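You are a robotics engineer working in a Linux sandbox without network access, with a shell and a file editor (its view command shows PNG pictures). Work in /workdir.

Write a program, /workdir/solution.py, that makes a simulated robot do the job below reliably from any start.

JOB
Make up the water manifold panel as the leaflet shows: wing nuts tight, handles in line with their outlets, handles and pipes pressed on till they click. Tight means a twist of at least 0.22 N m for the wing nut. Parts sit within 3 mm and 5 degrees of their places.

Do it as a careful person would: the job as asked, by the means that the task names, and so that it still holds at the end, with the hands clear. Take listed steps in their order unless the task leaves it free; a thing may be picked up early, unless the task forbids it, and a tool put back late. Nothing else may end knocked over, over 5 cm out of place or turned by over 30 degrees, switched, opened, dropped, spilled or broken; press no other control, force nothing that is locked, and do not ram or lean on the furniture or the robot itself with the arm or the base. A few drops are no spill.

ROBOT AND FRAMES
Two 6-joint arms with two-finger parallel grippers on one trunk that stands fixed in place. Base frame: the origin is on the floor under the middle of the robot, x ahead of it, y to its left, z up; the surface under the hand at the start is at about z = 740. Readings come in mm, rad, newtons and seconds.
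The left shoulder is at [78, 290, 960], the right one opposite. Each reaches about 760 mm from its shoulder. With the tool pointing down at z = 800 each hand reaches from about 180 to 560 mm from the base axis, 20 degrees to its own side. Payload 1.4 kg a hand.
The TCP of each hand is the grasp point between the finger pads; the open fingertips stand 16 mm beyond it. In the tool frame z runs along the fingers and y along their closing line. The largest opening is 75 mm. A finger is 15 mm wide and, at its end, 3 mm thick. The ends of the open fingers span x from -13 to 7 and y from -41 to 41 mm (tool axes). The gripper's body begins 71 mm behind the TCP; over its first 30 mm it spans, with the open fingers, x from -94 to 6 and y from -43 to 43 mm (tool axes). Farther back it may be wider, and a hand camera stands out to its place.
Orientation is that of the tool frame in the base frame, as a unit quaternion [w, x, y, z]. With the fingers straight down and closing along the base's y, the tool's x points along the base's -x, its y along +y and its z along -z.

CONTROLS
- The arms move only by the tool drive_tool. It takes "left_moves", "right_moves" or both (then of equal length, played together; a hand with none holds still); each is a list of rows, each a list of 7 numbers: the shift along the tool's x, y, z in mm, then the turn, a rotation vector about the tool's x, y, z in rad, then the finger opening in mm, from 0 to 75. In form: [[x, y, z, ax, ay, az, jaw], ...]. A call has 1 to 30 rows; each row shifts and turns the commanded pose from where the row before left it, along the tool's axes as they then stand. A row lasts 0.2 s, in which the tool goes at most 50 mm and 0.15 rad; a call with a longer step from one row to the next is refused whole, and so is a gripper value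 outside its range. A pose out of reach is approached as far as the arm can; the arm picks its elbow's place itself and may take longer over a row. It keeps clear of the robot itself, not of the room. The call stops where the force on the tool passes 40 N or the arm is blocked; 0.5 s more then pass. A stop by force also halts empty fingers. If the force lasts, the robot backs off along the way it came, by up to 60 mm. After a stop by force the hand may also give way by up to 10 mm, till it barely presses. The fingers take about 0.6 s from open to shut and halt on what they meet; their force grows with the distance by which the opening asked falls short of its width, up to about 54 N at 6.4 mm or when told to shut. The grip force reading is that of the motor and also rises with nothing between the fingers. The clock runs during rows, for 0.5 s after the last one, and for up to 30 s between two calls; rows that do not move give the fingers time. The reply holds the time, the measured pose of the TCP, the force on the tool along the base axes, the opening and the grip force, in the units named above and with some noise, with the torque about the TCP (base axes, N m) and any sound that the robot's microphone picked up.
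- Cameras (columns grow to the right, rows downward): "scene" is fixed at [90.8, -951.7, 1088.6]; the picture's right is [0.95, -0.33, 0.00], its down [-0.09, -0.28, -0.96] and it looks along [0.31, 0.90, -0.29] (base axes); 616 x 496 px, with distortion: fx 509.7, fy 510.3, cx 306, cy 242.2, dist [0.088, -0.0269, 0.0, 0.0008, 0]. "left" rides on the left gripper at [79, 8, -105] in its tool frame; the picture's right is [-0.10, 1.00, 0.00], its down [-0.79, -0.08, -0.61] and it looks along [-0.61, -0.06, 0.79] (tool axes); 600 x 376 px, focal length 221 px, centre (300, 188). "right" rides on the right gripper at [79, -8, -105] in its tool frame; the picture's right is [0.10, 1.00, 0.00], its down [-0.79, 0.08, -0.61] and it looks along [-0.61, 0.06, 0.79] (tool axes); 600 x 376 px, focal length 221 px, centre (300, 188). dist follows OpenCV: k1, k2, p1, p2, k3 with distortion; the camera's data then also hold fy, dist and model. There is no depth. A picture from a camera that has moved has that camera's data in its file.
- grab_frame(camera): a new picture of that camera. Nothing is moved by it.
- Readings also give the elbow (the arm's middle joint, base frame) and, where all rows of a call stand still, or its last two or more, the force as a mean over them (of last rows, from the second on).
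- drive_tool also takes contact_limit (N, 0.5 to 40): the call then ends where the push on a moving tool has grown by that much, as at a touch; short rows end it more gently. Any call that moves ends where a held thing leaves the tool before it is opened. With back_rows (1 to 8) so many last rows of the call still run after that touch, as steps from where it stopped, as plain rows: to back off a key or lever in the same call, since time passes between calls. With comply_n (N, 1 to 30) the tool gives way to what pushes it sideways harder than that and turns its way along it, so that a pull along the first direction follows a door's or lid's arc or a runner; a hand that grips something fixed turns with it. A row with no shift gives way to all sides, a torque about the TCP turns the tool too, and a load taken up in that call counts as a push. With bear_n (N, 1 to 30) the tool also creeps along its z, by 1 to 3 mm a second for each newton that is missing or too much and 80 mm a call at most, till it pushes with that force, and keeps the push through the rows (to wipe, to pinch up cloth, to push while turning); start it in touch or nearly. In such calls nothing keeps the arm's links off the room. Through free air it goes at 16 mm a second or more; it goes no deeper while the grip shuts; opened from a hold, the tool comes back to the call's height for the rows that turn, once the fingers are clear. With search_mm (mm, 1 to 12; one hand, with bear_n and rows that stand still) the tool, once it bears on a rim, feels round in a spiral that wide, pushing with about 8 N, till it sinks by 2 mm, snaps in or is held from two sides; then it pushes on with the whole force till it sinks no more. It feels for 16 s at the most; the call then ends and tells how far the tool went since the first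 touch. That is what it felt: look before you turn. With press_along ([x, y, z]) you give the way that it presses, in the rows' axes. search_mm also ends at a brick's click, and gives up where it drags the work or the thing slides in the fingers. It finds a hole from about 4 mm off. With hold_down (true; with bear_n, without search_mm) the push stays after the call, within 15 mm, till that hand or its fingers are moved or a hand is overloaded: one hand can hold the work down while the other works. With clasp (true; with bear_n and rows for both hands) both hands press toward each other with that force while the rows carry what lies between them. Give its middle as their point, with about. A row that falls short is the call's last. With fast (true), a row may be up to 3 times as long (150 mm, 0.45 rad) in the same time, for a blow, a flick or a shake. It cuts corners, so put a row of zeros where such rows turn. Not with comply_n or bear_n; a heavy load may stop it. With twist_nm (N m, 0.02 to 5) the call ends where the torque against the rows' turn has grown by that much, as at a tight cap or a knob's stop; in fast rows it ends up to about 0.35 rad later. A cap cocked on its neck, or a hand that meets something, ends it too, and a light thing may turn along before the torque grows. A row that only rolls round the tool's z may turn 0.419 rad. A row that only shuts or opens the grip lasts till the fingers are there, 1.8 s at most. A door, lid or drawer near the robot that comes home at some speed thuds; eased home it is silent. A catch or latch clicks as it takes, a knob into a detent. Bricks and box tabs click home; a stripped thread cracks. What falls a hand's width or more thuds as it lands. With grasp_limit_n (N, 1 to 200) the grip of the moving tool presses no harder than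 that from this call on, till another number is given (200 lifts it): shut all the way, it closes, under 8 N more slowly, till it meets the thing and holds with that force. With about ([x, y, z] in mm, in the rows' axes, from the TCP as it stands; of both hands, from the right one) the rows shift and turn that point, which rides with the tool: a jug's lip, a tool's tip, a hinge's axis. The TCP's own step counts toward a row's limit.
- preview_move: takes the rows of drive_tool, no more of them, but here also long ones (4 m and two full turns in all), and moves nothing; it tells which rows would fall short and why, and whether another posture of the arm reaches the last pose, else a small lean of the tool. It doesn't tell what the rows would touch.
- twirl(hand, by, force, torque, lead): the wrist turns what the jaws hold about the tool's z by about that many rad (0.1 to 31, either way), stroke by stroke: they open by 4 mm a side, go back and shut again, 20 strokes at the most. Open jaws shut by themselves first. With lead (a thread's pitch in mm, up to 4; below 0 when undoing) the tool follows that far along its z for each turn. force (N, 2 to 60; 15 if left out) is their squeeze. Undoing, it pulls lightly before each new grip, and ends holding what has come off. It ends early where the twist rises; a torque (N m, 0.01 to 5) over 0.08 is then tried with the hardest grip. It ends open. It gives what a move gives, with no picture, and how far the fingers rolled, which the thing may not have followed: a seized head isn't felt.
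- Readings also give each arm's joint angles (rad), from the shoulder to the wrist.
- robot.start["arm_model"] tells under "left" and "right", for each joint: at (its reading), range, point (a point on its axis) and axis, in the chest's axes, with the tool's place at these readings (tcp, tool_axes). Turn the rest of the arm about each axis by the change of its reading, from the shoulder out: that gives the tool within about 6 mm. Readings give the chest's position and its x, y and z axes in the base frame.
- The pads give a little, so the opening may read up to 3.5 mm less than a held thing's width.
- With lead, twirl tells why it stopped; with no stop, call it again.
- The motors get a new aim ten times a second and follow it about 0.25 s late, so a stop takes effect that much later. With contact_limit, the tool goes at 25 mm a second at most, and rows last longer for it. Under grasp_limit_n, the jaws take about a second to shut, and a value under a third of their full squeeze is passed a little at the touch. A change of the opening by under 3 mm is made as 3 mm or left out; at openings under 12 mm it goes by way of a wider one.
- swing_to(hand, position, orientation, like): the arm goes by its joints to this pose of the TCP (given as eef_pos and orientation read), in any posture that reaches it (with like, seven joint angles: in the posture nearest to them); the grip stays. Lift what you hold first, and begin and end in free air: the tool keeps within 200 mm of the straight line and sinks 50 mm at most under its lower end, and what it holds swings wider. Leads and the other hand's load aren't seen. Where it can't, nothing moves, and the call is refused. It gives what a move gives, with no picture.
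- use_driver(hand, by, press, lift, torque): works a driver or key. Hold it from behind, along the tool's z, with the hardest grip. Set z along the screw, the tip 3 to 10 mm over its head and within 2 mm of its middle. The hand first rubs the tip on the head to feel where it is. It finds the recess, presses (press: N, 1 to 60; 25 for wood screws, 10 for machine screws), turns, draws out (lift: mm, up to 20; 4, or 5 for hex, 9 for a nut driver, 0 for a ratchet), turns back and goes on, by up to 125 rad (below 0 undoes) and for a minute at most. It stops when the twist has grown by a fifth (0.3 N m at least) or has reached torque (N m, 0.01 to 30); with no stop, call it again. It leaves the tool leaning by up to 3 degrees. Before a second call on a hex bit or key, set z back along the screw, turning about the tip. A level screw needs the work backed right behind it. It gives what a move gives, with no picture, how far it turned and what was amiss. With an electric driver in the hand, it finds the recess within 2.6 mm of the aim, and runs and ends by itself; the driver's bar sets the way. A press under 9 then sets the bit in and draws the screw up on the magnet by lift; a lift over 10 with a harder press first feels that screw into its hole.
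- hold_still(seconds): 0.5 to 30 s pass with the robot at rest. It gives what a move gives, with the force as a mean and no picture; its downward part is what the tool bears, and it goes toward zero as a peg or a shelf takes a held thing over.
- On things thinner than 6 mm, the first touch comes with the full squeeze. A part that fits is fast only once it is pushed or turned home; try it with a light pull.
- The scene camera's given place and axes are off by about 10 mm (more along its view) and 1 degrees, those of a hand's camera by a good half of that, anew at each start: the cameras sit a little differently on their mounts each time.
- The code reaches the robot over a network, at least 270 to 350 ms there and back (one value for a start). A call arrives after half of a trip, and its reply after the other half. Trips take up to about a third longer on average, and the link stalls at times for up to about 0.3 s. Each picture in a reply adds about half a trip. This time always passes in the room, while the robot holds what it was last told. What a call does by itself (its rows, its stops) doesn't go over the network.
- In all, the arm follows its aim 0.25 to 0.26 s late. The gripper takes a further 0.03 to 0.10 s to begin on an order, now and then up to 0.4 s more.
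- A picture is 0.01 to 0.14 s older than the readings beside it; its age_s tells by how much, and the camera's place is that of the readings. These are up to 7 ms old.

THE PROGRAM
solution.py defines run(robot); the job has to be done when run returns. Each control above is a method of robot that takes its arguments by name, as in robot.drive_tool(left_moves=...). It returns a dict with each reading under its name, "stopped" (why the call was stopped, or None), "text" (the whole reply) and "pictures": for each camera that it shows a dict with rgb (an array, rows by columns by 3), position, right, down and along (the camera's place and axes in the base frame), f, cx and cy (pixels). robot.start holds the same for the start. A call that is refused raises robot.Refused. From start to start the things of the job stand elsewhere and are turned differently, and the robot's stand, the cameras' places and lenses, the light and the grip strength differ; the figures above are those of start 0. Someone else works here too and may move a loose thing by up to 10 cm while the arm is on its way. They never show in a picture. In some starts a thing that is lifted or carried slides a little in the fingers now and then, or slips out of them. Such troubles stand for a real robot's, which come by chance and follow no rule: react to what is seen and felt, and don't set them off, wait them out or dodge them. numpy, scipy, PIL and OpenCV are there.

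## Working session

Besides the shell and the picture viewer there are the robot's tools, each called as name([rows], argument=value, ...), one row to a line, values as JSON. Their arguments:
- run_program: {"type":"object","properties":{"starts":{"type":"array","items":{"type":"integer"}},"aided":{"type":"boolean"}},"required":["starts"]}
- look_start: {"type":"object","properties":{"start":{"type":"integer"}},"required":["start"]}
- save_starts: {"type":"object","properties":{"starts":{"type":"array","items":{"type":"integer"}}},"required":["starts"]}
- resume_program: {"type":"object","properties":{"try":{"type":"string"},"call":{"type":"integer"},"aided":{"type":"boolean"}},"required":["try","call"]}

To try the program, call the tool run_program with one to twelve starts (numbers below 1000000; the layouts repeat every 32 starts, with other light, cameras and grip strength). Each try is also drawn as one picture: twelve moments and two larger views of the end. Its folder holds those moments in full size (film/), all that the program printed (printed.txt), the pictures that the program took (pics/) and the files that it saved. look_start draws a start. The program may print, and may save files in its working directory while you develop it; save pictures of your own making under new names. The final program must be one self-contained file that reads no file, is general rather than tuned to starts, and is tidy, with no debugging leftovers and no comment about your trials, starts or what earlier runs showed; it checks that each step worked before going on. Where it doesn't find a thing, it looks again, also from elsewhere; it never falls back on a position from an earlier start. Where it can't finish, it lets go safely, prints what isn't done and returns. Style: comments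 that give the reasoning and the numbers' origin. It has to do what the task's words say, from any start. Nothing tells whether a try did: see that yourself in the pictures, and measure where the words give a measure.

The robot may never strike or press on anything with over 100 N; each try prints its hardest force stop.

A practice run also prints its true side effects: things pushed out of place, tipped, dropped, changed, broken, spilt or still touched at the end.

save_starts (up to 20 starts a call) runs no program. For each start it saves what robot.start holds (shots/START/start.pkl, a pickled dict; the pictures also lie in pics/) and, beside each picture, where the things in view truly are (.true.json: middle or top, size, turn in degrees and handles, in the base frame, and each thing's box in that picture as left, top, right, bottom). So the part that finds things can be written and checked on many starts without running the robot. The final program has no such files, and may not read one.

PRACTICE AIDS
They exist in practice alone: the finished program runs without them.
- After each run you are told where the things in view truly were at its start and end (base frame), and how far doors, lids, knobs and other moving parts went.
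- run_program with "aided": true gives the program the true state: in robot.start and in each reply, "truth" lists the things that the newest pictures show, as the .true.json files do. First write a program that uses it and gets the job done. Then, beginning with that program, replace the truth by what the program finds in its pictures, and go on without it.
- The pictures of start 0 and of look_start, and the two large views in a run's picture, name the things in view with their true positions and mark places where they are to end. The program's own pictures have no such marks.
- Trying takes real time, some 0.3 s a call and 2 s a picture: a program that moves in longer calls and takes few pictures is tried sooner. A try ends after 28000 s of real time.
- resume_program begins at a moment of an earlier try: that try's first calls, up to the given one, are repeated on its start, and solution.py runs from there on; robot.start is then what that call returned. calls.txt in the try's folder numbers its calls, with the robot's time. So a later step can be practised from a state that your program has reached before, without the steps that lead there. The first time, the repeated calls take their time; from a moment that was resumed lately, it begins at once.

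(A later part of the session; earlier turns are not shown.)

```bash
cd /workdir; cat src/world.py
```

```text
# ---------------------------------------------------------------- where things are

def adjoint(T):
    """Turns a small motion (turn, shift) in T's own axes into one about the base's origin."""
    A = np.zeros((6, 6))
    A[:3, :3] = A[3:, 3:] = T[:3, :3]
    A[3:, :3] = np.cross(np.eye(3), T[:3, 3]) @ T[:3, :3]
    return A


def nudge(step):
    return pose(rot(step[:3]), step[3:])


def spread(up, yaw, tilt, level, height):
    """The covariance of a pose, from its deviations about and along an axis and across it."""
    along = np.outer(up, up)
    across = np.eye(3) - along
    return block_diag(yaw ** 2 * along + tilt ** 2 * across, height ** 2 * along + level ** 2 * across)


def scatter(cov, count):
    scale = np.sqrt(np.diag(cov).clip(1e-18))
    size, axes = np.linalg.eigh(cov / np.outer(scale, scale))
    return DICE.normal(size=(count, len(cov))) * np.sqrt(size.clip(0)) @ axes.T * scale


class Thing:
    """A rigid body whose pose is kept relative to its carrier: the room, another thing or a hand."""

    def __init__(self, world, name, shape, size=6, rough=False):
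        self.world, self.name, self.shape, self.rough = world, name, shape, rough
        self.local, self.carrier = None, None
        self.misses = 0   # in how many pictures in a row it was not where I thought
        self.slot = world.allot(self, size)

    @property
    def T(self):
        return self.local if self.carrier is None else self.carrier.T @ self.local

    def shift(self, step):
        if len(step) and self.local is not None:
            self.local = self.local @ nudge(step)

    def jacobian(self):
        J = np.zeros((6, len(self.world.P))) if self.carrier is None else self.carrier.jacobian()
        if self.slot.stop > self.slot.start:
            J[:, self.slot] = adjoint(self.T)
        return J

    def put(self, T, cov, carrier=None):
        """Starts the estimate afresh at this pose in the base frame."""
        self.carrier, self.local = carrier, T if carrier is None else inv(carrier.T) @ T
        P = self.world.P
        P[self.slot] = P[:, self.slot] = 0
        P[self.slot, self.slot] = cov

    def loosen(self, cov):
        self.world.P[self.slot, self.slot] += cov


class Ghost:
    """A shape at a pose relative to a thing, outside the filter."""
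    rough = False

    def __init__(self, shape, local, carrier):
        self.shape, self.local, self.carrier = shape, local, carrier

    @property
    def T(self):
        return self.carrier.T @ self.local


class Limb:
    """An arm as it truly stands: the readings, corrected by what its pictures have shown.

    The errors are the base's pose, each joint's zero and give under weight, a passing
    error in each joint that fades as the arm moves on, and the camera's seat."""
    BASE, ZERO, GIVE, PLAY, MOUNT = (slice(i, i + 6) for i in range(0, 30, 6))
    USUAL = np.r_[0, -0.015, 0, 0, 0, 0, np.zeros(6), 0, 0.001, 0.001, 0.008, 0.015, 0.005, np.zeros(12)]
    SIGMA = np.r_[[0.015] * 3, [6] * 3, [0.03] * 6, 0, 0.001, 0.002, 0.008, 0.01, 0.01,
                  0.0015, 0.0015, 0.0015, 0.003, 0.003, 0.003, [0.008] * 3, [5.5] * 3]
    MASSES = 1.5, 1.0, 0.5, 0.4, 0.7   # kg, upper arm to gripper, as is usual for such an arm

    def __init__(self, world, start, hand):
        self.world, self.hand = world, hand
        self.chain = Chain(start, hand)
        self.mount = inv(self.chain.home) @ camera_pose(start['pictures'][hand])
        self.slot = world.allot(self, 30)
        self.play = slice(self.slot.start + self.PLAY.start, self.slot.start + self.PLAY.stop)
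        self.error = self.USUAL.copy()
        world.P[self.slot, self.slot] = np.diag(self.SIGMA ** 2)
        self.q = self.q_seen = self.chain.at.copy()
        self.load, self._T, self.balance = 0.0, None, np.ones(3, "f4")
        self.opening = np.inf
        self.fingers, self.palm = Thing(world, 'fingers', None, 0), Thing(world, 'palm', palm_shape(), 0, rough=True)
        for part in self.fingers, self.palm:
            part.carrier, part.local = self, np.eye(4)
        self.set(self.q, start[hand + '_opening'])

    def set(self, q, opening=None):
        self.q, self._T = np.array(q), None
        if opening is not None and abs(opening - self.opening) > 0.05:
            self.opening, self.fingers.shape = opening, fingers_shape(max(opening, 0))

    def shift(self, step):
        self.error, self._T = self.error + step, None

    def _joints(self, q):
        F = np.array(self.chain.frames(q))
        points = np.einsum('jab,jb->ja', F[:, :3, :3], self.chain.point) + F[:, :3, 3]
        return points, np.einsum('jab,jb->ja', F[:, :3, :3], self.chain.axis), F[-1] @ self.chain.home

    def _torques(self, q):
        """What gravity puts on each joint, in N m."""
        p, axes, T = self._joints(q)
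        centres = np.array([(p[1] + p[2]) / 2, (p[2] + p[3]) / 2, p[4], p[5], carry(T, np.array([[-40, 0, -95]]))[0], T[:3, 3]])
        weight = np.array([*self.MASSES, self.load])[:, None] * -9.81e-3 * UP
        return np.array([np.cross(centres[max(j - 1, 0):] - p[j], weight[max(j - 1, 0):]).sum(0) @ axes[j] for j in range(6)])

    def _bend(self, q):
        return self.error[self.ZERO] + self.error[self.PLAY] + self.error[self.GIVE] * self._torques(q)

    def _base(self):
        foot = pose(None, self.chain.point[0])
        return foot @ nudge(self.error[self.BASE]) @ inv(foot)

    def true(self, q):
        return self._base() @ self.chain.fk(q + self._bend(q))

    def reading(self, T):
        """The joint readings at which the tool truly has this pose."""
        true = self.chain.ik(inv(self._base()) @ T)[0]
        return true - self._bend(true - self._bend(true))

    def room(self, T):
        """How far from the joints' limits these true poses are, in rad."""
        true, _ = self.chain.ik(inv(self._base()) @ T)
        q = true - self._bend(self.q)
        limits = np.minimum(q - self.chain.lo, self.chain.hi - q).min(-1)
        # A nearly straight elbow cannot be placed finely, and what reach is left goes with the square of its bend.
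        return np.minimum(limits, ((q[..., 2] - self.chain.zero[2]) ** 2 - 0.38 ** 2) / 2)

    @property
    def T(self):
        if self._T is None:
            self._T = self.true(self.q)
        return self._T

    @property
    def lens(self):
        return self.mount @ nudge(self.error[self.MOUNT])

    @property
    def camera(self):
        return self.T @ self.lens

    def jacobian(self, camera=False):
        p, axes, _ = self._joints(self.q + self._bend(self.q))
        joints = adjoint(self._base()) @ np.hstack([axes, np.cross(p, axes)]).T
        J = np.zeros((6, len(self.world.P)))
        J[:, self.slot] = np.hstack([adjoint(self._base() @ pose(None, self.chain.point[0])), joints,
                                     joints * self._torques(self.q), joints, adjoint(self.camera) * camera])
        return J

    def loosen(self, times):
        self.world.P[self.play, self.play] += np.diag((times * self.SIGMA[self.PLAY]) ** 2)

    def age(self):
        """Lets the passing error fade by the way that the arm has gone since the last picture."""
        keep = 0.95 * np.exp(-np.linalg.norm(self.q - self.q_seen) / 0.5)
        self.q_seen = self.q.copy()
        self.world.P[self.play] *= keep
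        self.world.P[:, self.play] *= keep
        self.loosen(np.sqrt(1 - keep ** 2))
        self.error[self.PLAY] *= keep
        self._T = None


def camera_pose(picture):
    axes = np.array([picture['right'], picture['down'], picture['along']]).T
    return pose(Rot.from_matrix(axes).as_matrix(), picture['position'])


# The tint of each stuff (red against green, yellow against blue) and how far it strays.
TINTS = {RED: (0.35, 0.23, 0.13, 0.13), BLUE: (-0.09, -0.28, 0.06, 0.11), WOOD: (0.08, 0.17, 0.04, 0.055),
         MAT: (-0.01, 0.035, 0.03, 0.05), GREY: (0.02, 0.045, 0.035, 0.05), STEEL: (0.03, 0.05, 0.06, 0.09),
         BRASS: (0.12, 0.32, 0.09, 0.12), BLACK: (0.015, 0.04, 0.04, 0.055), HAND: (0.01, 0.01, 0.09, 0.12)}


def tint(rgb):
    r, g, b = np.moveaxis(np.asarray(rgb, 'f4'), -1, 0)
    total = r + g + b + 12   # the 12 calms the grain in the darkest pixels
    return np.stack([(r - g) / total, (r + g - 2 * b) / total / 3 ** 0.5], -1)


def gloom(rgb):
    """From 0 to 1: how far a pixel may be black stuff whatever its tint, as that mirrors what is near."""
    return 1 / (1 + (rgb.sum(-1, keepdims=True) / 150) ** 2)


class View:
    """One picture of a hand's camera."""

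    def __init__(self, limb, picture):
        self.limb, self.rgb = limb, np.ascontiguousarray(picture['rgb'][..., :3])
        self.f = picture['f']
        self.centre = np.array([picture['cx'], picture['cy']]) - 0.5   # pixel centres lie on whole numbers
        self.size = np.array(self.rgb.shape[1::-1])
        self.q = limb.chain.ik(camera_pose(picture) @ inv(limb.mount))[0]
        self.report = {}   # for each thing the share of its edges that were matched, and their length

    @property
    def floats(self):
        return self.rgb.astype('f4')

    def anchor(self, thing):
        """Keeps the camera's pose relative to a thing, so that it follows later corrections."""
        self.ground, self.local = thing, inv(thing.T) @ self.limb.camera
        self.fingers = [Ghost(part.shape, inv(thing.T) @ part.T, thing) for part in (self.limb.fingers, self.limb.palm)]

    @property
    def camera(self):
        return self.ground.T @ self.local

    def share(self, *things):
        """The matched share of these things' edges, or None where too little of them is in sight."""
        seen = np.array([self.report[t] for t in things if t in self.report]).reshape(-1, 2)
        return np.average(seen[:, 0], weights=seen[:, 1]) if seen[:, 1].sum() > 25 else None

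    def project(self, p):
        return p[..., :2] / np.maximum(p[..., 2:], 1) * self.f + self.centre

    def rays(self, uv):
        return unit(np.concatenate([(uv - self.centre) / self.f, np.ones(uv.shape[:-1] + (1,))], -1))

    def inside(self, uv, margin=2):
        return ((uv >= margin) & (uv <= self.size - 1 - margin)).all(-1)


def cast(things, eye, rays):
    """Distance, stuff, normal and index of the thing that each ray meets first."""
    depth, stuff = np.full(len(rays), np.inf), np.zeros(len(rays), int)
    normal, which = np.zeros_like(rays), np.full(len(rays), -1)
    for k, thing in enumerate(things):
        T = thing.T
        d, s, n = thing.shape.cast((eye - T[:3, 3]) @ T[:3, :3], rays @ T[:3, :3])
        first = d < depth
        depth[first], stuff[first], normal[first], which[first] = d[first], s[first], n[first] @ T[:3, :3].T, k
    return depth, stuff, normal, which


class Edges:
    """The things' edges as a camera should see them, and the edges near them in its picture."""

    def __init__(self, view, things, reach):
        C, scenery = view.limb.camera, things + [t for t in view.limb.world.things() if t not in things]
        found = []
        for k, thing in enumerate(things):
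            M = inv(C) @ thing.T
            e = thing.shape.edges[thing.shape.outline(inv(M)[:3, 3])]
            p = carry(M, e[:, 0])
            uv = view.project(p)
            run = view.project(p + e[:, 1] @ M[:3, :3].T) - uv
            found.append(np.c_[np.full(len(p), k), p, uv, run][(p[:, 2] > 25) & view.inside(uv, 3)])
        a = np.vstack(found)
        length = np.linalg.norm(a[:, 6:], axis=1) + 1e-9
        n = a[:, [7, 6]] * [1, -1] / length[:, None]
        uv = a[:, 4:6]
        rays = view.rays(np.vstack([uv, uv - 0.9 * n, uv + 0.9 * n])) @ C[:3, :3].T
        depth, stuff, normal, which = cast(scenery, C[:3, 3], rays)
        stuff, normal, which = stuff.reshape(3, -1), normal.reshape(3, -1, 3), which.reshape(3, -1)
        border = stuff[1] != stuff[2]
        crease = ~border & ((normal[1] * normal[2]).sum(1) < 0.5) & (stuff[1] != HAND)
        keep = (depth[:len(a)] > np.linalg.norm(a[:, 1:4], axis=1) - 0.5) & (border | crease)
        keep &= (which[1:] == a[:, 0]).any(0) & ~np.array([t.rough for t in scenery] + [False])[which[1:]].any(0)
        self.which, self.uv, self.n = a[keep, 0].astype(int), uv[keep], n[keep]
        # Neighbours closer than 2.5 pixels tell the same. Creases are rounded and count less, but for
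        # the black bars': those are their clearest edges, and easily taken for their outline.
        self.stuff, self.sharp = stuff[1:, keep], (border | (stuff[1] == BLACK))[keep]
        self.weight = np.minimum(length[keep] / 2.5, 1) * np.where(self.sharp, 1, 0.2)
        p = a[keep, 1:4]
        pull = np.c_[self.n, -(self.n * p[:, :2]).sum(1) / p[:, 2]] * view.f / p[:, 2:] @ C[:3, :3].T
        self.points = carry(C, p)
        self.J = np.c_[np.cross(self.points, pull), pull]   # pixels across the edge for a motion about the origin
        if len(p):
            self._search(view, reach)

    def _search(self, view, reach):
        t = np.arange(-np.ceil(reach) - 3, np.ceil(reach) + 3.1, 0.5)
        at = (self.uv[:, None] + self.n[:, None] * t[:, None]).astype('f4')
        line = cv2.remap(view.floats, at, None, cv2.INTER_CUBIC, borderMode=cv2.BORDER_REPLICATE).clip(0)
        slope = np.linalg.norm(gaussian_filter1d(line, 1.3, 1, order=1), axis=2) * 2
        smooth = gaussian_filter1d(line, 1.3, 1)
        tints = tint(smooth * view.limb.balance)
        left, mid, right = slope[:, 4:-6], slope[:, 5:-5], slope[:, 6:-4]
        self.offset = t[5:-5] + (0.25 * (left - right) / np.minimum(left + right - 2 * mid, -1e-3)).clip(-0.3, 0.3)
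        # An edge counts by its contrast, and by how well the colours 2 pixels to either side suit the model.
        faint = 2.5 + 0.025 * smooth[:, 5:-5].sum(2)
        self.score = ((mid >= left) & (mid > right)) * mid ** 2 / (mid ** 2 + faint ** 2)
        table = np.array([TINTS.get(s, (0, 0, 9, 9)) for s in range(HAND + 1)], 'f4')
        sides, usual = (tints[:, 1:-9], tints[:, 9:-1]), table[self.stuff][:, :, None]
        wanted = (usual[1] - usual[0])[..., :2] * (usual[..., 2:] < 1).all(0)
        size = (wanted ** 2).sum(2) + 1e-9
        dark = gloom(smooth)
        for seen, own, toward, stuff, dim in zip(sides, usual, (wanted, -wanted), self.stuff, (dark[:, 1:-9], dark[:, 9:-1])):
            off = (seen - own[..., :2]) * (1 - dim * (stuff == BLACK)[:, None, None])
            off -= toward * ((off * toward).sum(2) / size).clip(0, 0.35)[..., None]   # colour bleeds over an edge
            self.score *= (0.08 + np.exp(-0.5 * ((off / own[..., 2:]) ** 2).sum(2))).clip(0, 0.5) / 0.5
        darker = (self.stuff[0] == HAND) * 1. - (self.stuff[1] == HAND)   # the fingers are darker than most things
        self.score *= np.where(darker[:, None] * (smooth[:, 9:-1] - smooth[:, 1:-9]).sum(2) < 0, 0.3, 1)
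        share = ((sides[1] - sides[0]) * wanted).sum(2) / size
        self.score *= np.where(size > 0.01, (share * 3.5).clip(0.03, 1), 1)

    def pick(self, expected, width):
        """Each sample's best edge within about this width of where it is expected, and its score."""
        vote = self.score * np.exp(-0.5 * ((self.offset - expected[:, None]) / width[:, None]) ** 2)
        best = np.arange(len(vote)), vote.argmax(1)
        return self.offset[best], self.score[best]

    def trial(self, rows, mean, cov, doubt):
        """The motion that puts most samples on edges, by ever narrower random trials, and that share."""
        J, middle = self.J[rows], self.score.shape[1] // 2
        x, width = mean + scatter(cov, int(min(500 * doubt, 5000))), min(0.6 * doubt, 3.5)
        while True:
            table = gaussian_filter1d(maximum_filter1d(self.score[rows], 2 * int(width * 1.3) + 1, 1), width, 1)
            table[:, [0, -1]] = 0
            at = np.rint(2 * x @ J.T + middle).astype(int).clip(0, 2 * middle)
            share = table[np.arange(len(J)), at] @ self.weight[rows] / self.weight[rows].sum()
            x = x[np.argsort(-share)[:50]]
            if width < 0.9:
                return x[0], share.max()
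            near = np.linalg.solve(np.eye(6) + cov @ J.T @ J * 6 / len(J) / width ** 2, cov)
            x, width = np.vstack([x, np.repeat(x, 30, 0) + scatter(near, 1500)]), width * 0.75


class World:
    """One Kalman filter over the errors of both arms and the poses of all things."""

    def __init__(self):
        self.P, self.members = np.zeros((0, 0)), []

    def allot(self, member, size):
        self.members.append(member)
        self.P = np.pad(self.P, (0, size))
        return slice(len(self.P) - size, len(self.P))

    def things(self):
        return [m for m in self.members if isinstance(m, Thing) and m.local is not None]

    def shift(self, step):
        for member in self.members:
            member.shift(step[member.slot])

    def save(self):
        return self.P.copy(), [m.error.copy() if isinstance(m, Limb) else m.local for m in self.members]

    def restore(self, saved):
        self.P = saved[0].copy()
        for member, state in zip(self.members, saved[1]):
            if isinstance(member, Limb):
                member.shift(state - member.error)
            else:
                member.local = state

    def _solve(self, H, b):
        used = np.nonzero(H.any(0))[0]
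        gain = self.P[:, used] @ np.linalg.inv(np.eye(len(used)) + H[np.ix_(used, used)] @ self.P[np.ix_(used, used)])
        return gain @ b[used], gain @ H[np.ix_(used, used)] @ self.P[used]

    def measure(self, J, miss, sigma):
        """A plain update: rows J of the state miss what was measured by so much."""
        step, gained = self._solve(J.T @ J / sigma ** 2, J.T @ miss / sigma ** 2)
        self.shift(step)
        self.P -= (gained + gained.T) / 2

    def _guess(self, edges, groups):
        """A first estimate for the fit: the things are tried in turn, the largest first."""
        P, estimate = self.P.copy(), np.zeros(len(self.P))
        for thing, rows, A in sorted(groups, key=lambda group: -edges.weight[group[1]].sum()):
            rows = np.nonzero(rows & edges.sharp)[0]
            rows = rows[::len(rows) // 150 + 1]
            mean, cov, J = A @ estimate, A @ P @ A.T, edges.J[rows]
            doubt = np.sqrt(((J @ cov) * J).sum() / max(len(rows), 1))
            if doubt > 0.8 and len(rows) > 12:
                motion, share = edges.trial(rows, mean, cov, doubt)
                if share > 0.3:
                    H = 12 * J.T @ J / len(rows)
                    gain = P @ A.T @ np.linalg.solve(H @ cov + np.eye(6), H)
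                    estimate, P = estimate + gain @ (motion - mean), P - gain @ A @ P
        return estimate

    def fit(self, view, things, rounds=2, reach=18):
        """Fits the things' edges to a picture; returns each one's matched share and edge length."""
        limb = view.limb
        total, gained, width, report = np.zeros(len(self.P)), 0 * self.P, 3.5, {}
        for turn in range(rounds):
            edges = Edges(view, things, 3 if turn else reach)
            if not len(edges.uv):
                break
            lens = limb.jacobian(camera=True)
            groups = [(things[k], edges.which == k, things[k].jacobian() - lens) for k in np.unique(edges.which)]
            estimate = total if turn else self._guess(edges, groups)
            doubt, expected = np.zeros((2, len(edges.uv)))
            for thing, rows, A in groups:
                doubt[rows] = ((edges.J[rows] @ (A @ self.P @ A.T)) * edges.J[rows]).sum(1)
                expected[rows] = edges.J[rows] @ (A @ (estimate - total))
            doubt = 1 + 2 * np.sqrt(doubt.clip(0))
            for _ in range(4):
                near = np.minimum(doubt, width)
                offset, score = edges.pick(expected, near)
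                weight = edges.weight * score / (1 + (2 * (offset - expected) / near) ** 2) ** 2 / 0.5 ** 2
                weight *= edges.sharp | (near < 2)
                H, b = np.zeros_like(self.P), np.zeros(len(self.P))
                for thing, rows, A in groups:
                    JW = edges.J[rows].T * weight[rows]
                    info = JW @ edges.J[rows]
                    soft = np.linalg.inv(np.eye(6) + info @ self._shared(edges.points[rows], view))
                    H += A.T @ soft @ info @ A
                    b += A.T @ soft @ JW @ offset[rows]
                estimate, gained = self._solve(H, b + H @ total)
                for thing, rows, A in groups:
                    expected[rows] = edges.J[rows] @ (A @ (estimate - total))
                width = max(width * 0.85, 1.2)
            self.shift(estimate - total)
            total = estimate
            offset, score = edges.pick(expected, np.ones(len(expected)))
            good = np.minimum(score * 2, 1) * (abs(offset - expected) < 1)
            report = {thing: (np.average(good[rows], weights=edges.weight[rows]), edges.weight[rows].sum() * 2.5)
                      for thing, rows, A in groups}
        self.P -= (gained + gained.T) / 2
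        return report

    def even_out(self, view):
        """Sets the camera's white balance so that the mat has its usual tint."""
        uv = np.mgrid[10:view.size[0]:12, 5:view.size[1]:12].reshape(2, -1).T
        C = view.limb.camera
        mat = uv[cast(self.things(), C[:3, 3], view.rays(uv) @ C[:3, :3].T)[1] == MAT]
        if len(mat) > 40:
            rgb = view.floats[mat[:, 1], mat[:, 0]] + 4
            gains = np.array([0.34, 0.35, 0.31]) / np.median(rgb / rgb.sum(1, keepdims=True), 0)
            view.limb.balance += 0.4 * (gains.clip(0.85, 1.15) - view.limb.balance).astype('f4')

    @staticmethod
    def _shared(points, view):
        """The error that all edges of a thing share in one picture (blur, light, my models): 0.25 pixel."""
        middle = points.mean(0)
        sight = middle - view.limb.camera[:3, 3]
        mm = 0.25 * np.linalg.norm(sight) / view.f
        size = points.std(0).sum() * 1.5 + 3
        A = adjoint(pose(None, middle))
        deep = max(mm * np.linalg.norm(sight) / size, mm)
        return A @ spread(unit(sight), 0.5 * mm / size, mm / size, mm, deep) @ A.T
```

```bash
cd /workdir; cat src/find.py src/space.py
```

```text
# ---------------------------------------------------------------- finding things

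def colour_mask(view, colour):
    a, b = np.moveaxis(tint(cv2.GaussianBlur(view.rgb, (0, 0), 0.7) * view.limb.balance), -1, 0)
    return {RED: (a > 0.17) & (a > 0.9 * b), BLUE: (b < -0.13) & (a < -0.02), WOOD: b > 0.1}[colour]


def blobs(mask, least):
    count, labels, stats, _ = cv2.connectedComponentsWithStats(mask.astype('u1'))
    return [np.argwhere(labels == k)[:, ::-1].astype(float) for k in range(1, count) if stats[k, 4] >= least]


def ground(view, uv, z):
    """Where the pixels' rays meet a level plane."""
    C = view.limb.camera
    rays = view.rays(uv) @ C[:3, :3].T
    return C[:3, 3] + rays * (z - C[2, 3]) / np.minimum(rays[..., 2:], -0.05)


def find_strips(view):
    """The middles of the panel's hot and cold strips: two parallel 150 x 26 mm patches, 216 mm apart."""
    strips = {}
    for colour in (RED, BLUE):
        strips[colour] = []
        for uv in blobs(colour_mask(view, colour), 80):
            corners = cv2.boxPoints(cv2.minAreaRect(ground(view, uv, BOARD_Z + 4)[:, :2].astype('f4')))
            short, long = sorted([corners[1] - corners[0], corners[2] - corners[1]], key=np.linalg.norm)
            sizes = np.linalg.norm([long, short], axis=1)
            if 115 < sizes[0] < 200 and 15 < sizes[1] < 50 and view.inside(uv, 1).all():
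                strips[colour].append((np.append(corners.mean(0), BOARD_Z + 4), np.append(unit(long), 0)))
    pairs = [(abs(np.linalg.norm(a - b) - 216) / 55 + abs(u @ unit(a - b)) / 0.3 + abs(v @ unit(a - b)) / 0.3, a, b)
             for a, u in strips[RED] for b, v in strips[BLUE]]
    misfit, hot, cold = min(pairs, key=lambda pair: pair[0], default=(9, None, None))
    return (hot, cold) if misfit < 1.8 else None


def pin(world, view, thing, local, seen, sigma):
    """Draws points of a thing toward the lines of sight through where they seem to be."""
    limb = view.limb
    sights = unit(carry(inv(limb.camera), np.array(seen)))
    A, J, miss = thing.jacobian() - limb.jacobian(camera=True), [], []
    for p, sight in zip(carry(thing.T, np.array(local, float)), sights @ limb.camera[:3, :3].T):
        across = np.eye(3) - np.outer(sight, sight)
        J.append(np.c_[np.cross(p, across), across] @ A)
        miss.append(across @ (limb.camera[:3, 3] - p))
    world.measure(np.vstack(J), np.concatenate(miss), sigma)


def slopes(rgb):
    """The picture's gradients as a tensor (uu, uv, vv) of trace 1, and how much of an edge each pixel is."""
    smooth = cv2.GaussianBlur(rgb, (0, 0), 0.7)
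    u, v = (cv2.Sobel(smooth, cv2.CV_32F, *order, scale=1 / 8) for order in ((1, 0), (0, 1)))
    tensor = np.array([u * u, u * v, v * v]).sum(3)
    size = tensor[0] + tensor[2] + 1e-6
    return tensor / size, size / (size + (2 + 0.025 * smooth.sum(2)) ** 2), size / cv2.dilate(size, None)


def clues(views, things, stuff, points):
    """How much the pictures show at each point that the known things don't explain: that colour, or for grey stuff any edges."""
    total, count = np.zeros((2,) + points.shape[:-1])
    for view in views:
        C, size = view.camera, view.size // 4
        uv = np.mgrid[:size[1], :size[0]][::-1].reshape(2, -1).T * 4 + 1.5
        _, seen, normal, _ = cast(things + view.fingers, C[:3, 3], view.rays(uv) @ C[:3, :3].T)
        seen, upward = seen.reshape(size[::-1]).astype('u1'), normal[:, 2].reshape(size[::-1]) > 0.9
        if stuff in (RED, BLUE):
            sign, known = colour_mask(view, stuff), np.isin(seen, (stuff, HAND))
        elif stuff == WOOD:
            sign, known = colour_mask(view, stuff), seen != NONE
        else:
            sign = slopes(view.floats)[1] ** 2
            known = (seen != NONE) & ~(np.isin(seen, (MAT, WOOD)) & upward) | (cv2.dilate(seen, None) != seen)
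            if stuff == BLACK:   # at least its sides are darker than the mat
                light = view.floats.sum(2)
                sign *= 0.3 + (cv2.erode(light, np.ones((5, 5))) < 0.6 * np.median(np.append(light[2::4, 2::4][seen == MAT], 0)))
        known = cv2.dilate(known.astype('u1'), None)
        p = carry(inv(C), points)
        uv = view.project(p)
        inside = view.inside(uv, 4) & (p[..., 2] > 40)
        u, v = np.moveaxis(np.rint(uv).astype(int) * inside[..., None], -1, 0)
        weight = inside * (known[v // 4, u // 4] == 0) * (250 / np.linalg.norm(p, axis=-1)) ** 4
        total, count = total + weight * sign[v, u], count + weight
    return total / (count + 0.1)


class Pattern:
    """A shape's visible edges as seen from all sides, so that many poses can be tried at once."""
    SIDES, SAMPLES = 260, 56

    def __init__(self, shape):
        self.shape, self.own = shape, shape.stuff[0]
        k = np.arange(self.SIDES) + 0.5
        z, a = 1 - 2 * k / self.SIDES, k * np.pi * (3 - 5 ** 0.5)
        self.sides = np.c_[np.sqrt(1 - z * z) * np.cos(a), np.sqrt(1 - z * z) * np.sin(a), z]
        self.rows, self.length = np.zeros((self.SIDES, self.SAMPLES, 7), 'f4'), np.zeros(self.SIDES)

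    def _learn(self, side):
        shape = self.shape
        eye = shape.middle + self.sides[side] * (170 + shape.radius)
        p, run = np.moveaxis(shape.edges[shape.outline(eye), :2], 1, 0)
        across = np.cross(run, unit(p - eye))
        length = np.linalg.norm(across, axis=1) + 1e-9
        step = 0.5 * across / length[:, None]
        depth, stuff, normal = (a.reshape(3, len(p), -1) for a in shape.cast(eye, unit(np.vstack([p, p - step, p + step]) - eye)))
        border, crease = (stuff[1] != stuff[2])[:, 0], (normal[1] * normal[2]).sum(1) < 0.5
        weight = np.cumsum(length * np.where(border, 1, 0.3 * crease) * (depth[0, :, 0] > np.linalg.norm(p - eye, axis=1) - 0.5))
        inner = (stuff[1:] == self.own)[..., 0]
        rows = np.c_[p, run * np.where(inner[1], -1, 1)[:, None], border & inner.any(0)]
        self.rows[side] = rows[np.searchsorted(weight, (np.arange(self.SAMPLES) + 0.5) / self.SAMPLES * weight[-1])]
        self.length[side] = weight[-1]

    def seen_from(self, eyes):
        """For each eye: samples (point, way along the edge, whether the own stuff ends there) and their length."""
        side = ((eyes - self.shape.middle) @ self.sides.T).argmax(1)
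        for k in np.unique(side[self.length[side] == 0]):
            self._learn(k)
        return self.rows[side], self.length[side]


class Patch:
    """The piece of a picture round a point, as tables of how well an edge of each direction fits at each pixel."""
    WAYS, WIDTHS = 16, (3.5, 2.2, 1.3, 0.7)

    def __init__(self, view, pattern, point, reach, things):
        self.pattern, self.from_base = pattern, inv(view.camera)
        p = carry(self.from_base, point[None])[0]
        self.distance = np.linalg.norm(p)
        pixels = view.f * self.distance / p[2] ** 2   # to the mm, at the most
        scale = min(1, 70 / (pixels * pattern.shape.radius))
        half = int((pattern.shape.radius + reach) * pixels * scale) + 6
        self.f, self.centre = view.f * scale, (view.centre - view.project(p)) * scale + half
        grid = np.mgrid[:2 * half + 1, :2 * half + 1][::-1].transpose(1, 2, 0)
        uv = ((grid - self.centre) / scale + view.centre).astype('f4')
        rgb = cv2.GaussianBlur(view.floats, (0, 0), 0.5 / scale) if scale < 0.8 else view.floats
        rgb = cv2.remap(rgb, uv, None, cv2.INTER_CUBIC, borderMode=cv2.BORDER_REPLICATE).clip(0)
        tensor, edge, ridge = slopes(rgb)
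        # What stands in front of the point's level hides it; there a pose is neither right nor wrong.
        C, coarse = view.camera, uv[::3, ::3]
        rays = view.rays(coarse.reshape(-1, 2)) @ C[:3, :3].T
        depth, stuff = cast(things + view.fingers, C[:3, 3], rays)[:2]
        hidden = (np.minimum(depth, 1e4) * rays[:, 2] + C[2, 3] > point[2] + 4) & (depth < self.distance + 10) | (stuff == HAND)
        hidden = cv2.dilate(hidden.reshape(coarse.shape[:2]).astype('u1'), np.ones((2, 2)))
        self.open = (hidden[grid[..., 1] // 3, grid[..., 0] // 3] == 0) & view.inside(uv)
        self.open[[0, -1]] = self.open[:, [0, -1]] = False
        usual = np.array(TINTS[pattern.own], 'f4')
        rgb = cv2.GaussianBlur(rgb, (0, 0), 0.7)
        off = (tint(rgb * view.limb.balance) - usual[:2]) / usual[2:] * (1 - gloom(rgb) * (pattern.own == BLACK))
        suits = (0.08 + np.exp(-0.5 * (off ** 2).sum(2))).clip(0, 0.5) / 0.5
        tables = []
        for a in np.arange(self.WAYS) * 2 * np.pi / self.WAYS:
            c, s = np.cos(a), np.sin(a)
            plain = edge * ridge ** 0.5 * (tensor[0] * c * c + 2 * tensor[1] * c * s + tensor[2] * s * s) ** 4
            inner, outer = (np.roll(suits, (k * round(2.2 * s), k * round(2.2 * c)), (0, 1)) for k in (1, -1))
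            tables += [plain, plain * inner * (1 - 0.6 * outer * (pattern.own in (RED, BLUE)))]
        tables = np.stack(tables, -1).astype('f4')
        self.tables = [cv2.GaussianBlur(cv2.dilate(tables, np.ones((2 * int(w) + 1,) * 2)), (0, 0), 0.5 + w / 2.5) for w in self.WIDTHS]

    def match(self, T, level):
        """For each pose: the mean fit of its edges where they are in sight, and their length in mm."""
        A = (self.from_base @ T).astype('f4')
        rows, length = self.pattern.seen_from(-np.einsum('nji,nj->ni', A[:, :3, :3], A[:, :3, 3]))
        p, run = carry(A, rows[..., :3]), rows[..., 3:6] @ A[:, :3, :3].transpose(0, 2, 1)
        flat = p[..., :2] / np.maximum(p[..., 2:], 1)
        run = run[..., :2] - flat * run[..., 2:]
        way = np.rint(np.arctan2(-run[..., 0], run[..., 1]) * (self.WAYS / 2 / np.pi)).astype('i4') % self.WAYS
        u, v = np.moveaxis(np.rint(flat * self.f + self.centre).astype('i4').clip(0, len(self.open) - 1), -1, 0)
        seen = self.open[v, u]
        fit = self.tables[level][v, u, 2 * way + rows[..., 6].astype('i4')]
        return (fit * seen).sum(1) / seen.sum(1).clip(1), length * seen.mean(1)


class Search:
    """Finds a part's pose near a point: random poses, the best of them varied in ever smaller steps."""
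    CHANCE = 0.2   # the fit that edges reach by luck

    def __init__(self, views, kind, point, reach, things):
        self.kind, self.point, self.reach = kind, point, reach
        patches = []
        for view in views:
            p = carry(inv(view.camera), point[None])[0]
            if p[2] > 50 and view.inside(view.project(p), 4):
                patches.append((np.linalg.norm(p) ** 2 / p[2], view))
        patches = [Patch(view, kind.pattern, point, reach, things) for _, view in sorted(patches, key=lambda pair: pair[0])[:4]]
        self.patches = sorted(patches, key=lambda patch: -patch.open.mean() * patch.f / patch.distance)[:3]

    def merit(self, T, level):
        return sum((fit - self.CHANCE) * length for fit, length in (patch.match(T, level) for patch in self.patches))

    def share(self, T):
        fit, length = np.array([patch.match(T[None], 2) for patch in self.patches]).reshape(-1, 2).T
        return fit @ length / max(length.sum(), 6 * self.kind.shape.radius)

    def _vary(self, T, free, size):
        """Copies of poses, turned about the vertical and shifted; the free ones in all six ways."""
        shape = self.kind.shape
        step = DICE.normal(size=(len(T), 6)) * size * DICE.uniform(0.3, 1.3, (len(T), 1))
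        step[:, [0, 1, 5]] *= np.where(free[:, None], 1, [0, 0, 0.15])
        R, middle = rot(step[:, :3] * 1.3 / shape.radius) @ T[:, :3, :3], carry(T, shape.middle[None])[:, 0]
        return poses(R, middle + step[:, 3:] - R @ shape.middle)

    def refine(self, T, free, first=0):
        """The best pose that these lead to, and whether it is a free one."""
        pixel = min(patch.distance / patch.f for patch in self.patches)
        for level, keep, brood in ((0, 90, 20), (1, 50, 30), (1, 30, 40), (2, 20, 50), (2, 14, 60), (3, 10, 80), (3, 6, 80))[first:]:
            merit = self.merit(T, level)
            best = np.argsort(-merit * np.where(free, 0.9, 1))[:keep]   # a free pose has more ways to fit by luck
            T, free = T[best], free[best]
            young = self._vary(np.repeat(T, brood, 0), np.repeat(free, brood), 0.9 * Patch.WIDTHS[level] * pixel)
            young[::brood] = T
            T = young[self.merit(young, level).reshape(-1, brood).argmax(1) + brood * np.arange(len(T))]
            if keep == 30:   # a part that looks much the same either way up must be tried both ways
                T, free = np.concatenate([T, T[:10] @ self.kind.flip]), np.r_[free, free[:10]]
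        best = (self.merit(T, 3) * np.where(free, 0.9, 1)).argmax()
        return T[best], free[best]

    def lying(self, relief, count=5000):
        """The best pose that rests on what is there: as on a plane, or at any tilt where the ground has a step."""
        shape = self.kind.shape
        xy = self.point[:2] + DICE.normal(size=(count, 2)) * self.reach / 2.2
        R = spin(UP, DICE.uniform(0, 2 * np.pi, count)) @ np.array(self.kind.rests)[DICE.integers(len(self.kind.rests), size=count), :3, :3]
        heights = relief.top(xy[:200] + DICE.normal(size=(200, 2)) * min(shape.radius / 3, 8))
        free = (np.ptp(heights) > 5) & (np.arange(count) % 2 == 0)
        R = rot(DICE.normal(size=(count, 3)) * [1, 1, 0] * min(12 / shape.radius, 0.5) * free[:, None]) @ R
        p = (shape.hull - shape.middle).astype('f4') @ R.transpose(0, 2, 1).astype('f4')
        z = (relief.top(xy[:, None] + 0.88 * p[..., :2]) - p[..., 2]).max(1)
        return self.refine(poses(R, np.c_[xy, z] - R @ shape.middle), free)


# ---------------------------------------------------------------- free space

def _hand_points():
    """Points on the hand's skin, the side to which the jaws move each, and the margin that each wants."""
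    sections = np.vstack([FINGER, [-61, -92, 5, 2.7, 31]])
    rows = []
    for z in (15.5, 13, 10, 6, 2, -3, -8, -14, -20, -27, -34, -42, -51, -61):
        x0, x1, y0, y1 = (np.interp(-z, -sections[:, 0], column) for column in sections.T[1:])
        depth = 15.5 - z
        for x in np.linspace(x0, x1, int((x1 - x0) / (5 + depth / 8)) + 2):
            rows += [(x, side * y, z, side, 1 + depth / 16) for side in (1, -1) for y in (y0, y1)]
    rows += [(x, y, -71, 0, 6) for x in np.linspace(-94, 6, 6) for y in np.linspace(-43, 43, 6)]
    rows += [(x, y, -101, 0, 7) for x in np.linspace(-94, 6, 5) for y in (-46, 0, 46)]
    rows += [(x, y, -110, 0, 9) for x in (18, 32, 46, 60) for y in (-9, 9)]   # the camera's stalk, and the camera
    rows += [(92 + x, y, -116 + z, 0, 10) for x, z in ((-17, 0), (-9, 15), (9, 15), (17, 0), (5, -17)) for y in (-17, 0, 17)]
    rows += [(x, y, z, 0, 9) for z in (-135, -165, -200) for x, y in
             ((-5, 0), (-25, 32), (-25, -32), (-60, 38), (-60, -38), (-100, 36), (-100, -36), (-132, 15), (-132, -15))]
    rows = np.array(rows, 'f4')
    return rows[:, :3], rows[:, 3:4] * np.array([0, 0.5, 0], 'f4'), rows[:, 4]


SKIN, SKIN_OPENS, SKIN_MARGIN = _hand_points()


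def skin(opening):
    return SKIN + SKIN_OPENS * np.asarray(opening, 'f4')[..., None, None]


class Relief:
    """The room as a map of heights on a 1 mm grid, as one arm has to mind it."""
    CORNER, SIZE = np.array([0, -850]), (950, 1500)
    STEPS = np.array([0, 1, 2, 4, 7, 11, 17, 24], 'f4')   # the map is also kept widened by so many mm
    STAND = 165, 862   # the front edge and the top of the plate that carries the arms, by preview_move

    def __init__(self, things, posts=()):
        height = self.height = np.full(self.SIZE, BENCH_Z, 'f4')
        height[:self.STAND[0], 350:1350] = self.STAND[1]
        for thing in things:
            for solid in thing.shape.solids * (not thing.rough):
                self._draw(solid, thing.T)
        for p in posts:   # the other arm's foot and hand
            self._draw(rod(NONE, 2, p[:2], 125, 0, 1400), np.eye(4))
        maps = [height]
        for r in range(int(self.STEPS[-1])):
            height = cv2.dilate(height, cv2.getStructuringElement(cv2.MORPH_RECT if r % 3 == 1 else cv2.MORPH_CROSS, (3, 3)))
            if r + 1 in self.STEPS:
                maps.append(height)
        self.maps = np.array(maps).reshape(len(maps), -1)

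    def _draw(self, solid, T):
        corners, normals = carry(T, solid.corners) - np.append(self.CORNER, 0), solid.normals @ T[:3, :3].T
        low, high = (np.clip(c[:2], 0, self.SIZE).astype(int) for c in (corners.min(0), corners.max(0) + 2))
        patch, up = self.height[low[0]:high[0], low[1]:high[1]], normals[:, 2] > 0.1
        if patch.size:
            hull = cv2.convexHull(np.rint((corners[:, :2] - low)[:, ::-1] * 8).astype('i4'))
            covered = cv2.fillConvexPoly(np.zeros(patch.shape, 'u1'), hull, 1, shift=3) > 0
            x, y = (np.arange(low[k], high[k]) + self.CORNER[k] - T[k, 3] for k in (0, 1))
            faces = [(d - n[0] * x[:, None] - n[1] * y) / n[2] for n, d in zip(normals[up], solid.offsets[up])]
            np.maximum(patch, np.min(faces, 0) + T[2, 3], out=patch, where=covered)

    def cells(self, p):
        i = np.rint(p[..., :2] - self.CORNER).astype('i4')
        return i[..., 0].clip(0, self.SIZE[0] - 1) * self.SIZE[1] + i[..., 1].clip(0, self.SIZE[1] - 1)

    def top(self, p, step=0):
        return self.maps[step][self.cells(p)]

    def gap(self, p, below=2):
        """About how far points are from what stands there; at rest a gap below counts double, as heights are surer."""
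        cells, gap = self.cells(p), -99
        for r, heights in zip(self.STEPS, self.maps):
            gap = np.maximum(gap, np.minimum(r + 0.5, below * (p[..., 2] - heights[cells])))
        return gap

    def slack(self, T, opening):
        """The hand's least gap at each of these poses, as a multiple of the margin that it wants."""
        T, slack = T.astype('f4'), np.zeros(len(T))
        opening = np.broadcast_to(opening, len(T))
        for i in range(0, len(T), 500):
            part = slice(i, i + 500)
            slack[part] = (self.gap(carry(T[part], skin(opening[part]))) / SKIN_MARGIN).min(1)
        return slack

    def hides(self, eyes, p, own=25, step=4):
        """Whether something stands between each eye and its point; so many mm at the point are its own."""
        way = (eyes - p)[:, None]
        shares = (np.arange(own, 200, 3)[:, None] / np.linalg.norm(way, axis=2, keepdims=True)).clip(0, 1)
        steps = eyes[:, None] - way * (1 - shares)
        return (self.top(steps, step) > steps[..., 2]).any(1)
```

```bash
cd /workdir; cat src/arm.py
```

```text
# ---------------------------------------------------------------- moving

class Trouble(Exception):
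    """A step did not work; the message says how."""


class Slipped(Trouble):
    """What the hand held is gone."""


def tool(azimuth, lean, roll=0):
    """The fingers lean from straight down toward the azimuth, and the hand is rolled about them."""
    return spin(UP, azimuth) @ spin([0, -1, 0], lean) @ spin(UP, roll) @ DOWN


def poses(R, p):
    T = np.zeros(np.broadcast_shapes(R.shape[:-2], np.shape(p)[:-1]) + (4, 4))
    T[..., :3, :3], T[..., :3, 3], T[..., 3, 3] = R, p, 1
    return T


def moved(T, shift):
    return poses(T[..., :3, :3], T[..., :3, 3] + shift)


def backed(T, way):
    return moved(T, -way * T[..., :3, 2])


def apart(A, B):
    """The distance and the angle between two poses."""
    return np.linalg.norm(A[:3, 3] - B[:3, 3]), np.linalg.norm(rotvec(A[:3, :3].T @ B[:3, :3]))


def blend(A, B, shares):
    v = rotvec(A[:3, :3].T @ B[:3, :3])
    return [pose(A[:3, :3] @ rot(v * t), A[:3, 3] + (B[:3, 3] - A[:3, 3]) * t) for t in shares]


def between(A, B, step, turn):
    """Poses from A to B; the last steps shrink, since a joint that stops from speed overshoots by chance."""
    distance, angle = apart(A, B)
    rows, steps = max(distance / step, angle / turn), [min(1.5 / step, 1)]
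    while sum(steps) < rows:
        steps.append(min(steps[-1] * 1.7, 1))
    return blend(A, B, np.cumsum(steps[::-1]) / sum(steps))


class Arm(Limb):
    """Poses given to it are true ones; its aim is the pose last commanded, in the readings' terms."""
    # By how much the aim may lead each joint before it turns, in rad, by the readings. The elbow's
    # sign is opposite so that, in a tremor, it takes back most of what the shoulder moves the hand.
    FRICTION = np.array([3.5, 9, -10, 12, 12, 14]) / 1000
    SOFT = np.array([3, 2.8, 2.2, 55, 47, 45]) / 1000   # rad by which each joint lags for a N m, likewise
    TREMOR = np.array([3, -2.8, 2.5, -2.1, 1.7, -1.4, 1.1, -0.9, 0])
    CLEAR = 10   # mm that a travelling hand keeps beyond its margins, as it trails and cuts corners

    def __init__(self, world, robot, hand):
        super().__init__(world, robot.start, hand)
        self.robot, self.side = robot, 1 if hand == 'left' else -1
        self.aim, self.jaw = read_pose(robot.start, hand), 75.0
        self.other, self.reply, self.sounds = None, robot.start, ''
        self.hold(None)
        self.rest = np.array([-1.05, -0.2, 1.9, 1.35, np.pi / 2, 0])   # hand down, out at its own side

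    @property
    def read(self):
        return self.chain.fk(self.q)

    @property
    def lead(self):
        return self.chain.ik(self.aim)[0] - self.q

    @property
    def column(self):
        return self.chain.point[0], self.T[:3, 3]

    @property
    def parked(self):
        return self.chain.point[0], self.chain.fk(self.rest)[:3, 3]

    @property
    def force(self):
        return np.linalg.norm(self.reply.get(self.hand + '_mean force', self.reply[self.hand + '_force']))

    def hold(self, part):
        self.held, self.trim = part, 0
        self.bear(0)

    def bear(self, push):
        """From now on the tool is to push straight down with so many N: that counts as a load below zero."""
        self.load, self._T = (self.held.kind.mass if self.held else 0) - push / 9.81, None

    def sag(self, q):
        """By how much the aim must lead each joint to bear the load."""
        p, axes, T = self._joints(q)
        point = carry(T @ self.held.local, self.held.shape.middle[None]) if self.held else T[:3, 3]
        return self.trim + self.SOFT * (np.cross(point - p, 9.81e-3 * self.load * UP) * axes).sum(1)

    def _note(self, reply):
        self.sounds += str(reply.get('heard', ''))
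        for arm in self, self.other:
            arm.reply = reply
            arm.set(arm.chain.ik(read_pose(reply, arm.hand))[0], reply[arm.hand + '_opening'])
        return reply['stopped']

    def _call(self, rows, **how):
        return self._note(self.robot.drive_tool(**{self.hand + '_moves': [[*map(float, row), self.jaw] for row in rows]}, **how))

    def take_aim(self):
        """Names the aim outright, where the tool stands: rows only add to it, and a stop leaves it unknown."""
        aim = self.chain.fk(self.q + self.sag(self.q))
        with suppress(self.robot.Refused):
            self._note(self.robot.swing_to(hand=self.hand, position=aim[:3, 3].tolist(), like=self.reply[self.hand + '_joint angles'],
                                           orientation=np.roll(Rot.from_matrix(aim[:3, :3]).as_quat(), 1).tolist()))
            self.aim = aim

    def drive(self, aims, rest=0, **how):
        """Runs through these aims and rests; returns why it was stopped, if it was."""
        rows, reached = [], [self.aim]
        for a, b in zip([self.aim, *aims], aims):   # a row may go 50 mm and 0.15 rad
            for aim in blend(a, b, np.linspace(0, 1, int(max(np.divide(apart(a, b), (49, 0.149)))) + 2)[1:]):
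                step = inv(reached[-1]) @ aim   # the robot takes a row to 0.1 mm; the next one makes up the rest
                rows.append(np.r_[step[:3, 3].round(1), rotvec(step[:3, :3]).round(4)])
                reached.append(reached[-1] @ nudge(np.roll(rows[-1], 3)))
        rows += [np.zeros(6)] * rest
        for first in range(0, len(rows), 30):
            stopped = self._call(rows[first:first + 30], **how)
            self.aim = reached[:first + 31][-1]
            if stopped:   # the arm falls back to where it was stopped, and about there lies its new aim
                self._call(np.zeros((2, 6)))
                self.aim = self.read
            if self.held is not None and self.jaw == 0 and self.opening < 0.6 * self.held.width - 2:
                raise Slipped('the %s slipped out of the fingers' % self.held.name)
            if stopped:
                return stopped

    def grip(self, opening):
        self.jaw = float(np.clip(opening, 0, 75))
        self.drive([], 2)

    def line(self, T, step=10, rest=1, **how):
        """Goes straight to a pose, keeping the lead that the aim has over the soft joints."""
        return self.drive(between(self.aim, self.chain.fk(self.reading(T) + self.lead), step, 0.1), rest, **how)

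    def follow(self, way, **how):
        """Moves along a curve from where it stands; the aim leads each joint by its friction, so that it keeps to it."""
        q = np.array([self.q] + [self.reading(T) for T in way])
        leads = 0.8 * abs(self.FRICTION) * np.tanh(np.gradient(q, axis=0) / 0.004)
        leads[0] *= 0.5
        return self.drive(self.chain.fk(q + leads), 1, **how)

    def relax(self):
        """Takes the aim back to where the tool is, so that it no longer pushes."""
        T = self.T
        self.bear(0)
        q = self.reading(T)
        if abs((self.q + self.lead - q) / self.FRICTION).max() > 1:
            self.drive(between(self.aim, self.chain.fk(q), 12, 0.1), 1)

    def settle(self, T, shake=3):
        """Goes to a pose exactly: a dying tremor of the aim leaves each joint in the middle of its friction."""
        q = self.reading(T)
        goal = self.chain.fk(q + self.sag(q))
        way = between(self.aim, goal, 6, 0.09) + [goal] * 4
        tremor = np.r_[np.zeros(max(len(way) - len(self.TREMOR), 0)), self.TREMOR.clip(-shake, shake)]
        q = self.chain.ik(np.array(way + [goal] * (len(tremor) - len(way))))[0]
        stopped = self.drive(self.chain.fk(q + np.outer(tremor, self.FRICTION)))
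        if stopped:
            raise Trouble('the %s arm was %s' % (self.hand, stopped))

    def line_up(self, T):
        """Settles in free air till the joints happen to stop right, and learns how a heavy load drags on them."""
        for _ in range(4):
            self.settle(T, 2.5)
            self.trim += 0.6 * (self.reading(T) - self.q) * (self.load > 0)
            if np.less(apart(self.T, T), (1.3, 0.017)).all():
                break

    def reaches(self, T, relief):
        """The room to the joints' limits at these poses; below 0 also where the forearm comes too low,
        or where the fingers' roots, which the robot reckons as wide open, come near its stand."""
        room = self.room(T)
        roots = carry(inv(self._base()) @ T, np.array([(x, y, -62) for x in (-92, 6) for y in (-68, 68)]))
        room[(roots[..., ::2] < np.add(relief.STAND, 5)).all(2).any(1)] = -1
        near = np.nonzero(room > 0)[0]
        if len(near):
            F = self.chain.frames(self.chain.ik(inv(self._base()) @ T[near])[0])[2]
            elbow, joint = self.chain.point[2:4]
            forearm = carry(self._base() @ F, joint + np.outer([-0.1, 0, 0.1, 0.2, 0.35], elbow - joint))
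            room[near[(forearm[..., 2] - relief.top(forearm, -2)).min(1) < 50]] = -1
        return room

    def clearance(self, T, relief):
        """How far the hand and what it holds stay beyond their margins at each of these poses."""
        T = T.astype('f4')
        clear = (relief.gap(carry(T, skin(max(self.opening, self.jaw))), 1) - SKIN_MARGIN).min(1)
        if self.held is not None:
            clear = np.minimum(clear, relief.gap(carry(T @ self.held.local, self.held.shape.points), 1).min(1) - 2)
        return clear

    def way_out(self, q, relief):
        """Joint angles along the straight line by which the hand gets from q into free air: back, or up with a load."""
        T, way = self.true(q), np.arange(0, 80, 3)
        T = moved(T, np.outer(way, -T[:3, 2] if self.held is None else UP))
        clear, room = self.clearance(T, relief), self.room(T)
        able = np.cumprod((clear > min(clear[0], 3) - 1.5) & (room > min(room[0], 0.03) - 0.01))
        last = np.where(able, clear.clip(None, self.CLEAR) - way / 50, -99).argmax()
        return self.chain.ik(inv(self._base()) @ T[:last + 1])[0] - self._bend(q)

    def way_to(self, q, relief):
        """A free way to q in three legs: out, across by the joints with the shoulder raised as needed, and in.

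        Returns the joint angles along it and the share of full speed at each, or None."""
        out, into = self.way_out(self.q, relief), self.way_out(q, relief)[::-1]
        t, ways = np.linspace(0, 1, 121)[:, None], []
        for lift, early in [(0, 0)] + [(lift, early) for lift in (0.06, 0.15, 0.3, 0.5) for early in (0, 0.15)]:
            along = np.clip((t - early) / (1 - 2 * early), 0, 1)
            way = out[-1] + (into[0] - out[-1]) * along
            way[:, 1] -= lift * np.sin(np.pi * np.minimum(np.minimum(t, 1 - t) * 2, 0.5))[:, 0]
            T = self._base() @ self.chain.fk(way + self._bend(self.q) * (1 - along) + self._bend(q) * along)
            clear = self.clearance(T, relief)
            ends, gone = clear[[0, -1]], np.linalg.norm(T[:, None, :3, 3] - T[[0, -1], :3, 3], axis=2)
            if (clear > (np.minimum(ends, 3) - 1.5 + gone / 20).min(1).clip(None, 4)).all():
                spare = (clear - (ends - 1.5 + gone / 3).min(1).clip(None, self.CLEAR)).min()
                ways.append((spare - lift, way, clear))
                if spare >= 0:
                    break
        if ways:
            _, way, clear = max(ways, key=lambda way: way[0])
            pace = np.r_[[0.25] * len(out), np.interp(clear, [3, self.CLEAR + 2], [0.3, 1]), [0.25] * len(into)]
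            return np.vstack([out, way, into]), pace

    def go(self, T, relief, rest=3):
        """Takes the hand through free air to a pose."""
        self.take_aim()
        q = self.reading(T)
        plan = self.way_to(q, relief)
        if plan is None:
            raise Trouble('no free way for the %s arm' % self.hand)
        way, pace = plan
        A = self.chain.fk(way)
        turns = np.arccos(np.clip((np.einsum('nij,nij->n', A[1:, :3, :3], A[:-1, :3, :3]) - 1) / 2, -1, 1))
        steps = np.r_[0, np.maximum(np.linalg.norm(np.diff(A[:, :3, 3], axis=0), axis=1) / 36, turns / 0.13)] + 1e-6
        gone = np.cumsum(steps)   # in rows at full speed; the pace takes about three rows to change
        rows = np.cumsum(steps / (pace + 0.45 * abs(gone - gone[:, None])).min(1))
        way += self.lead + np.outer(gone / gone[-1], self.sag(q) - self.lead)
        at = np.linspace(0, rows[-1], int(rows[-1]) + 2)[1:]
        stopped = self.drive(self.chain.fk(np.array([np.interp(at, rows, joint) for joint in way.T]).T), rest)
        # Friction alone reads up to about 15 N; more than that, with the aim well ahead, is a touch.
        if self.force > 17 and abs((self.lead - self.sag(q)) / self.FRICTION).max() > 2.5:
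            self.relax()
            stopped = 'it touched something'
        if stopped or apart(self.T, T)[0] > 25:
            raise Trouble('the %s arm fell short: %s' % (self.hand, stopped))

    def picture(self):
        reply = self.robot.grab_frame(camera=self.hand)
        self.sounds += str(reply.get('heard', ''))
        view = View(self, reply['pictures'][self.hand])
        self.set(view.q)
        self.age()
        return view
```

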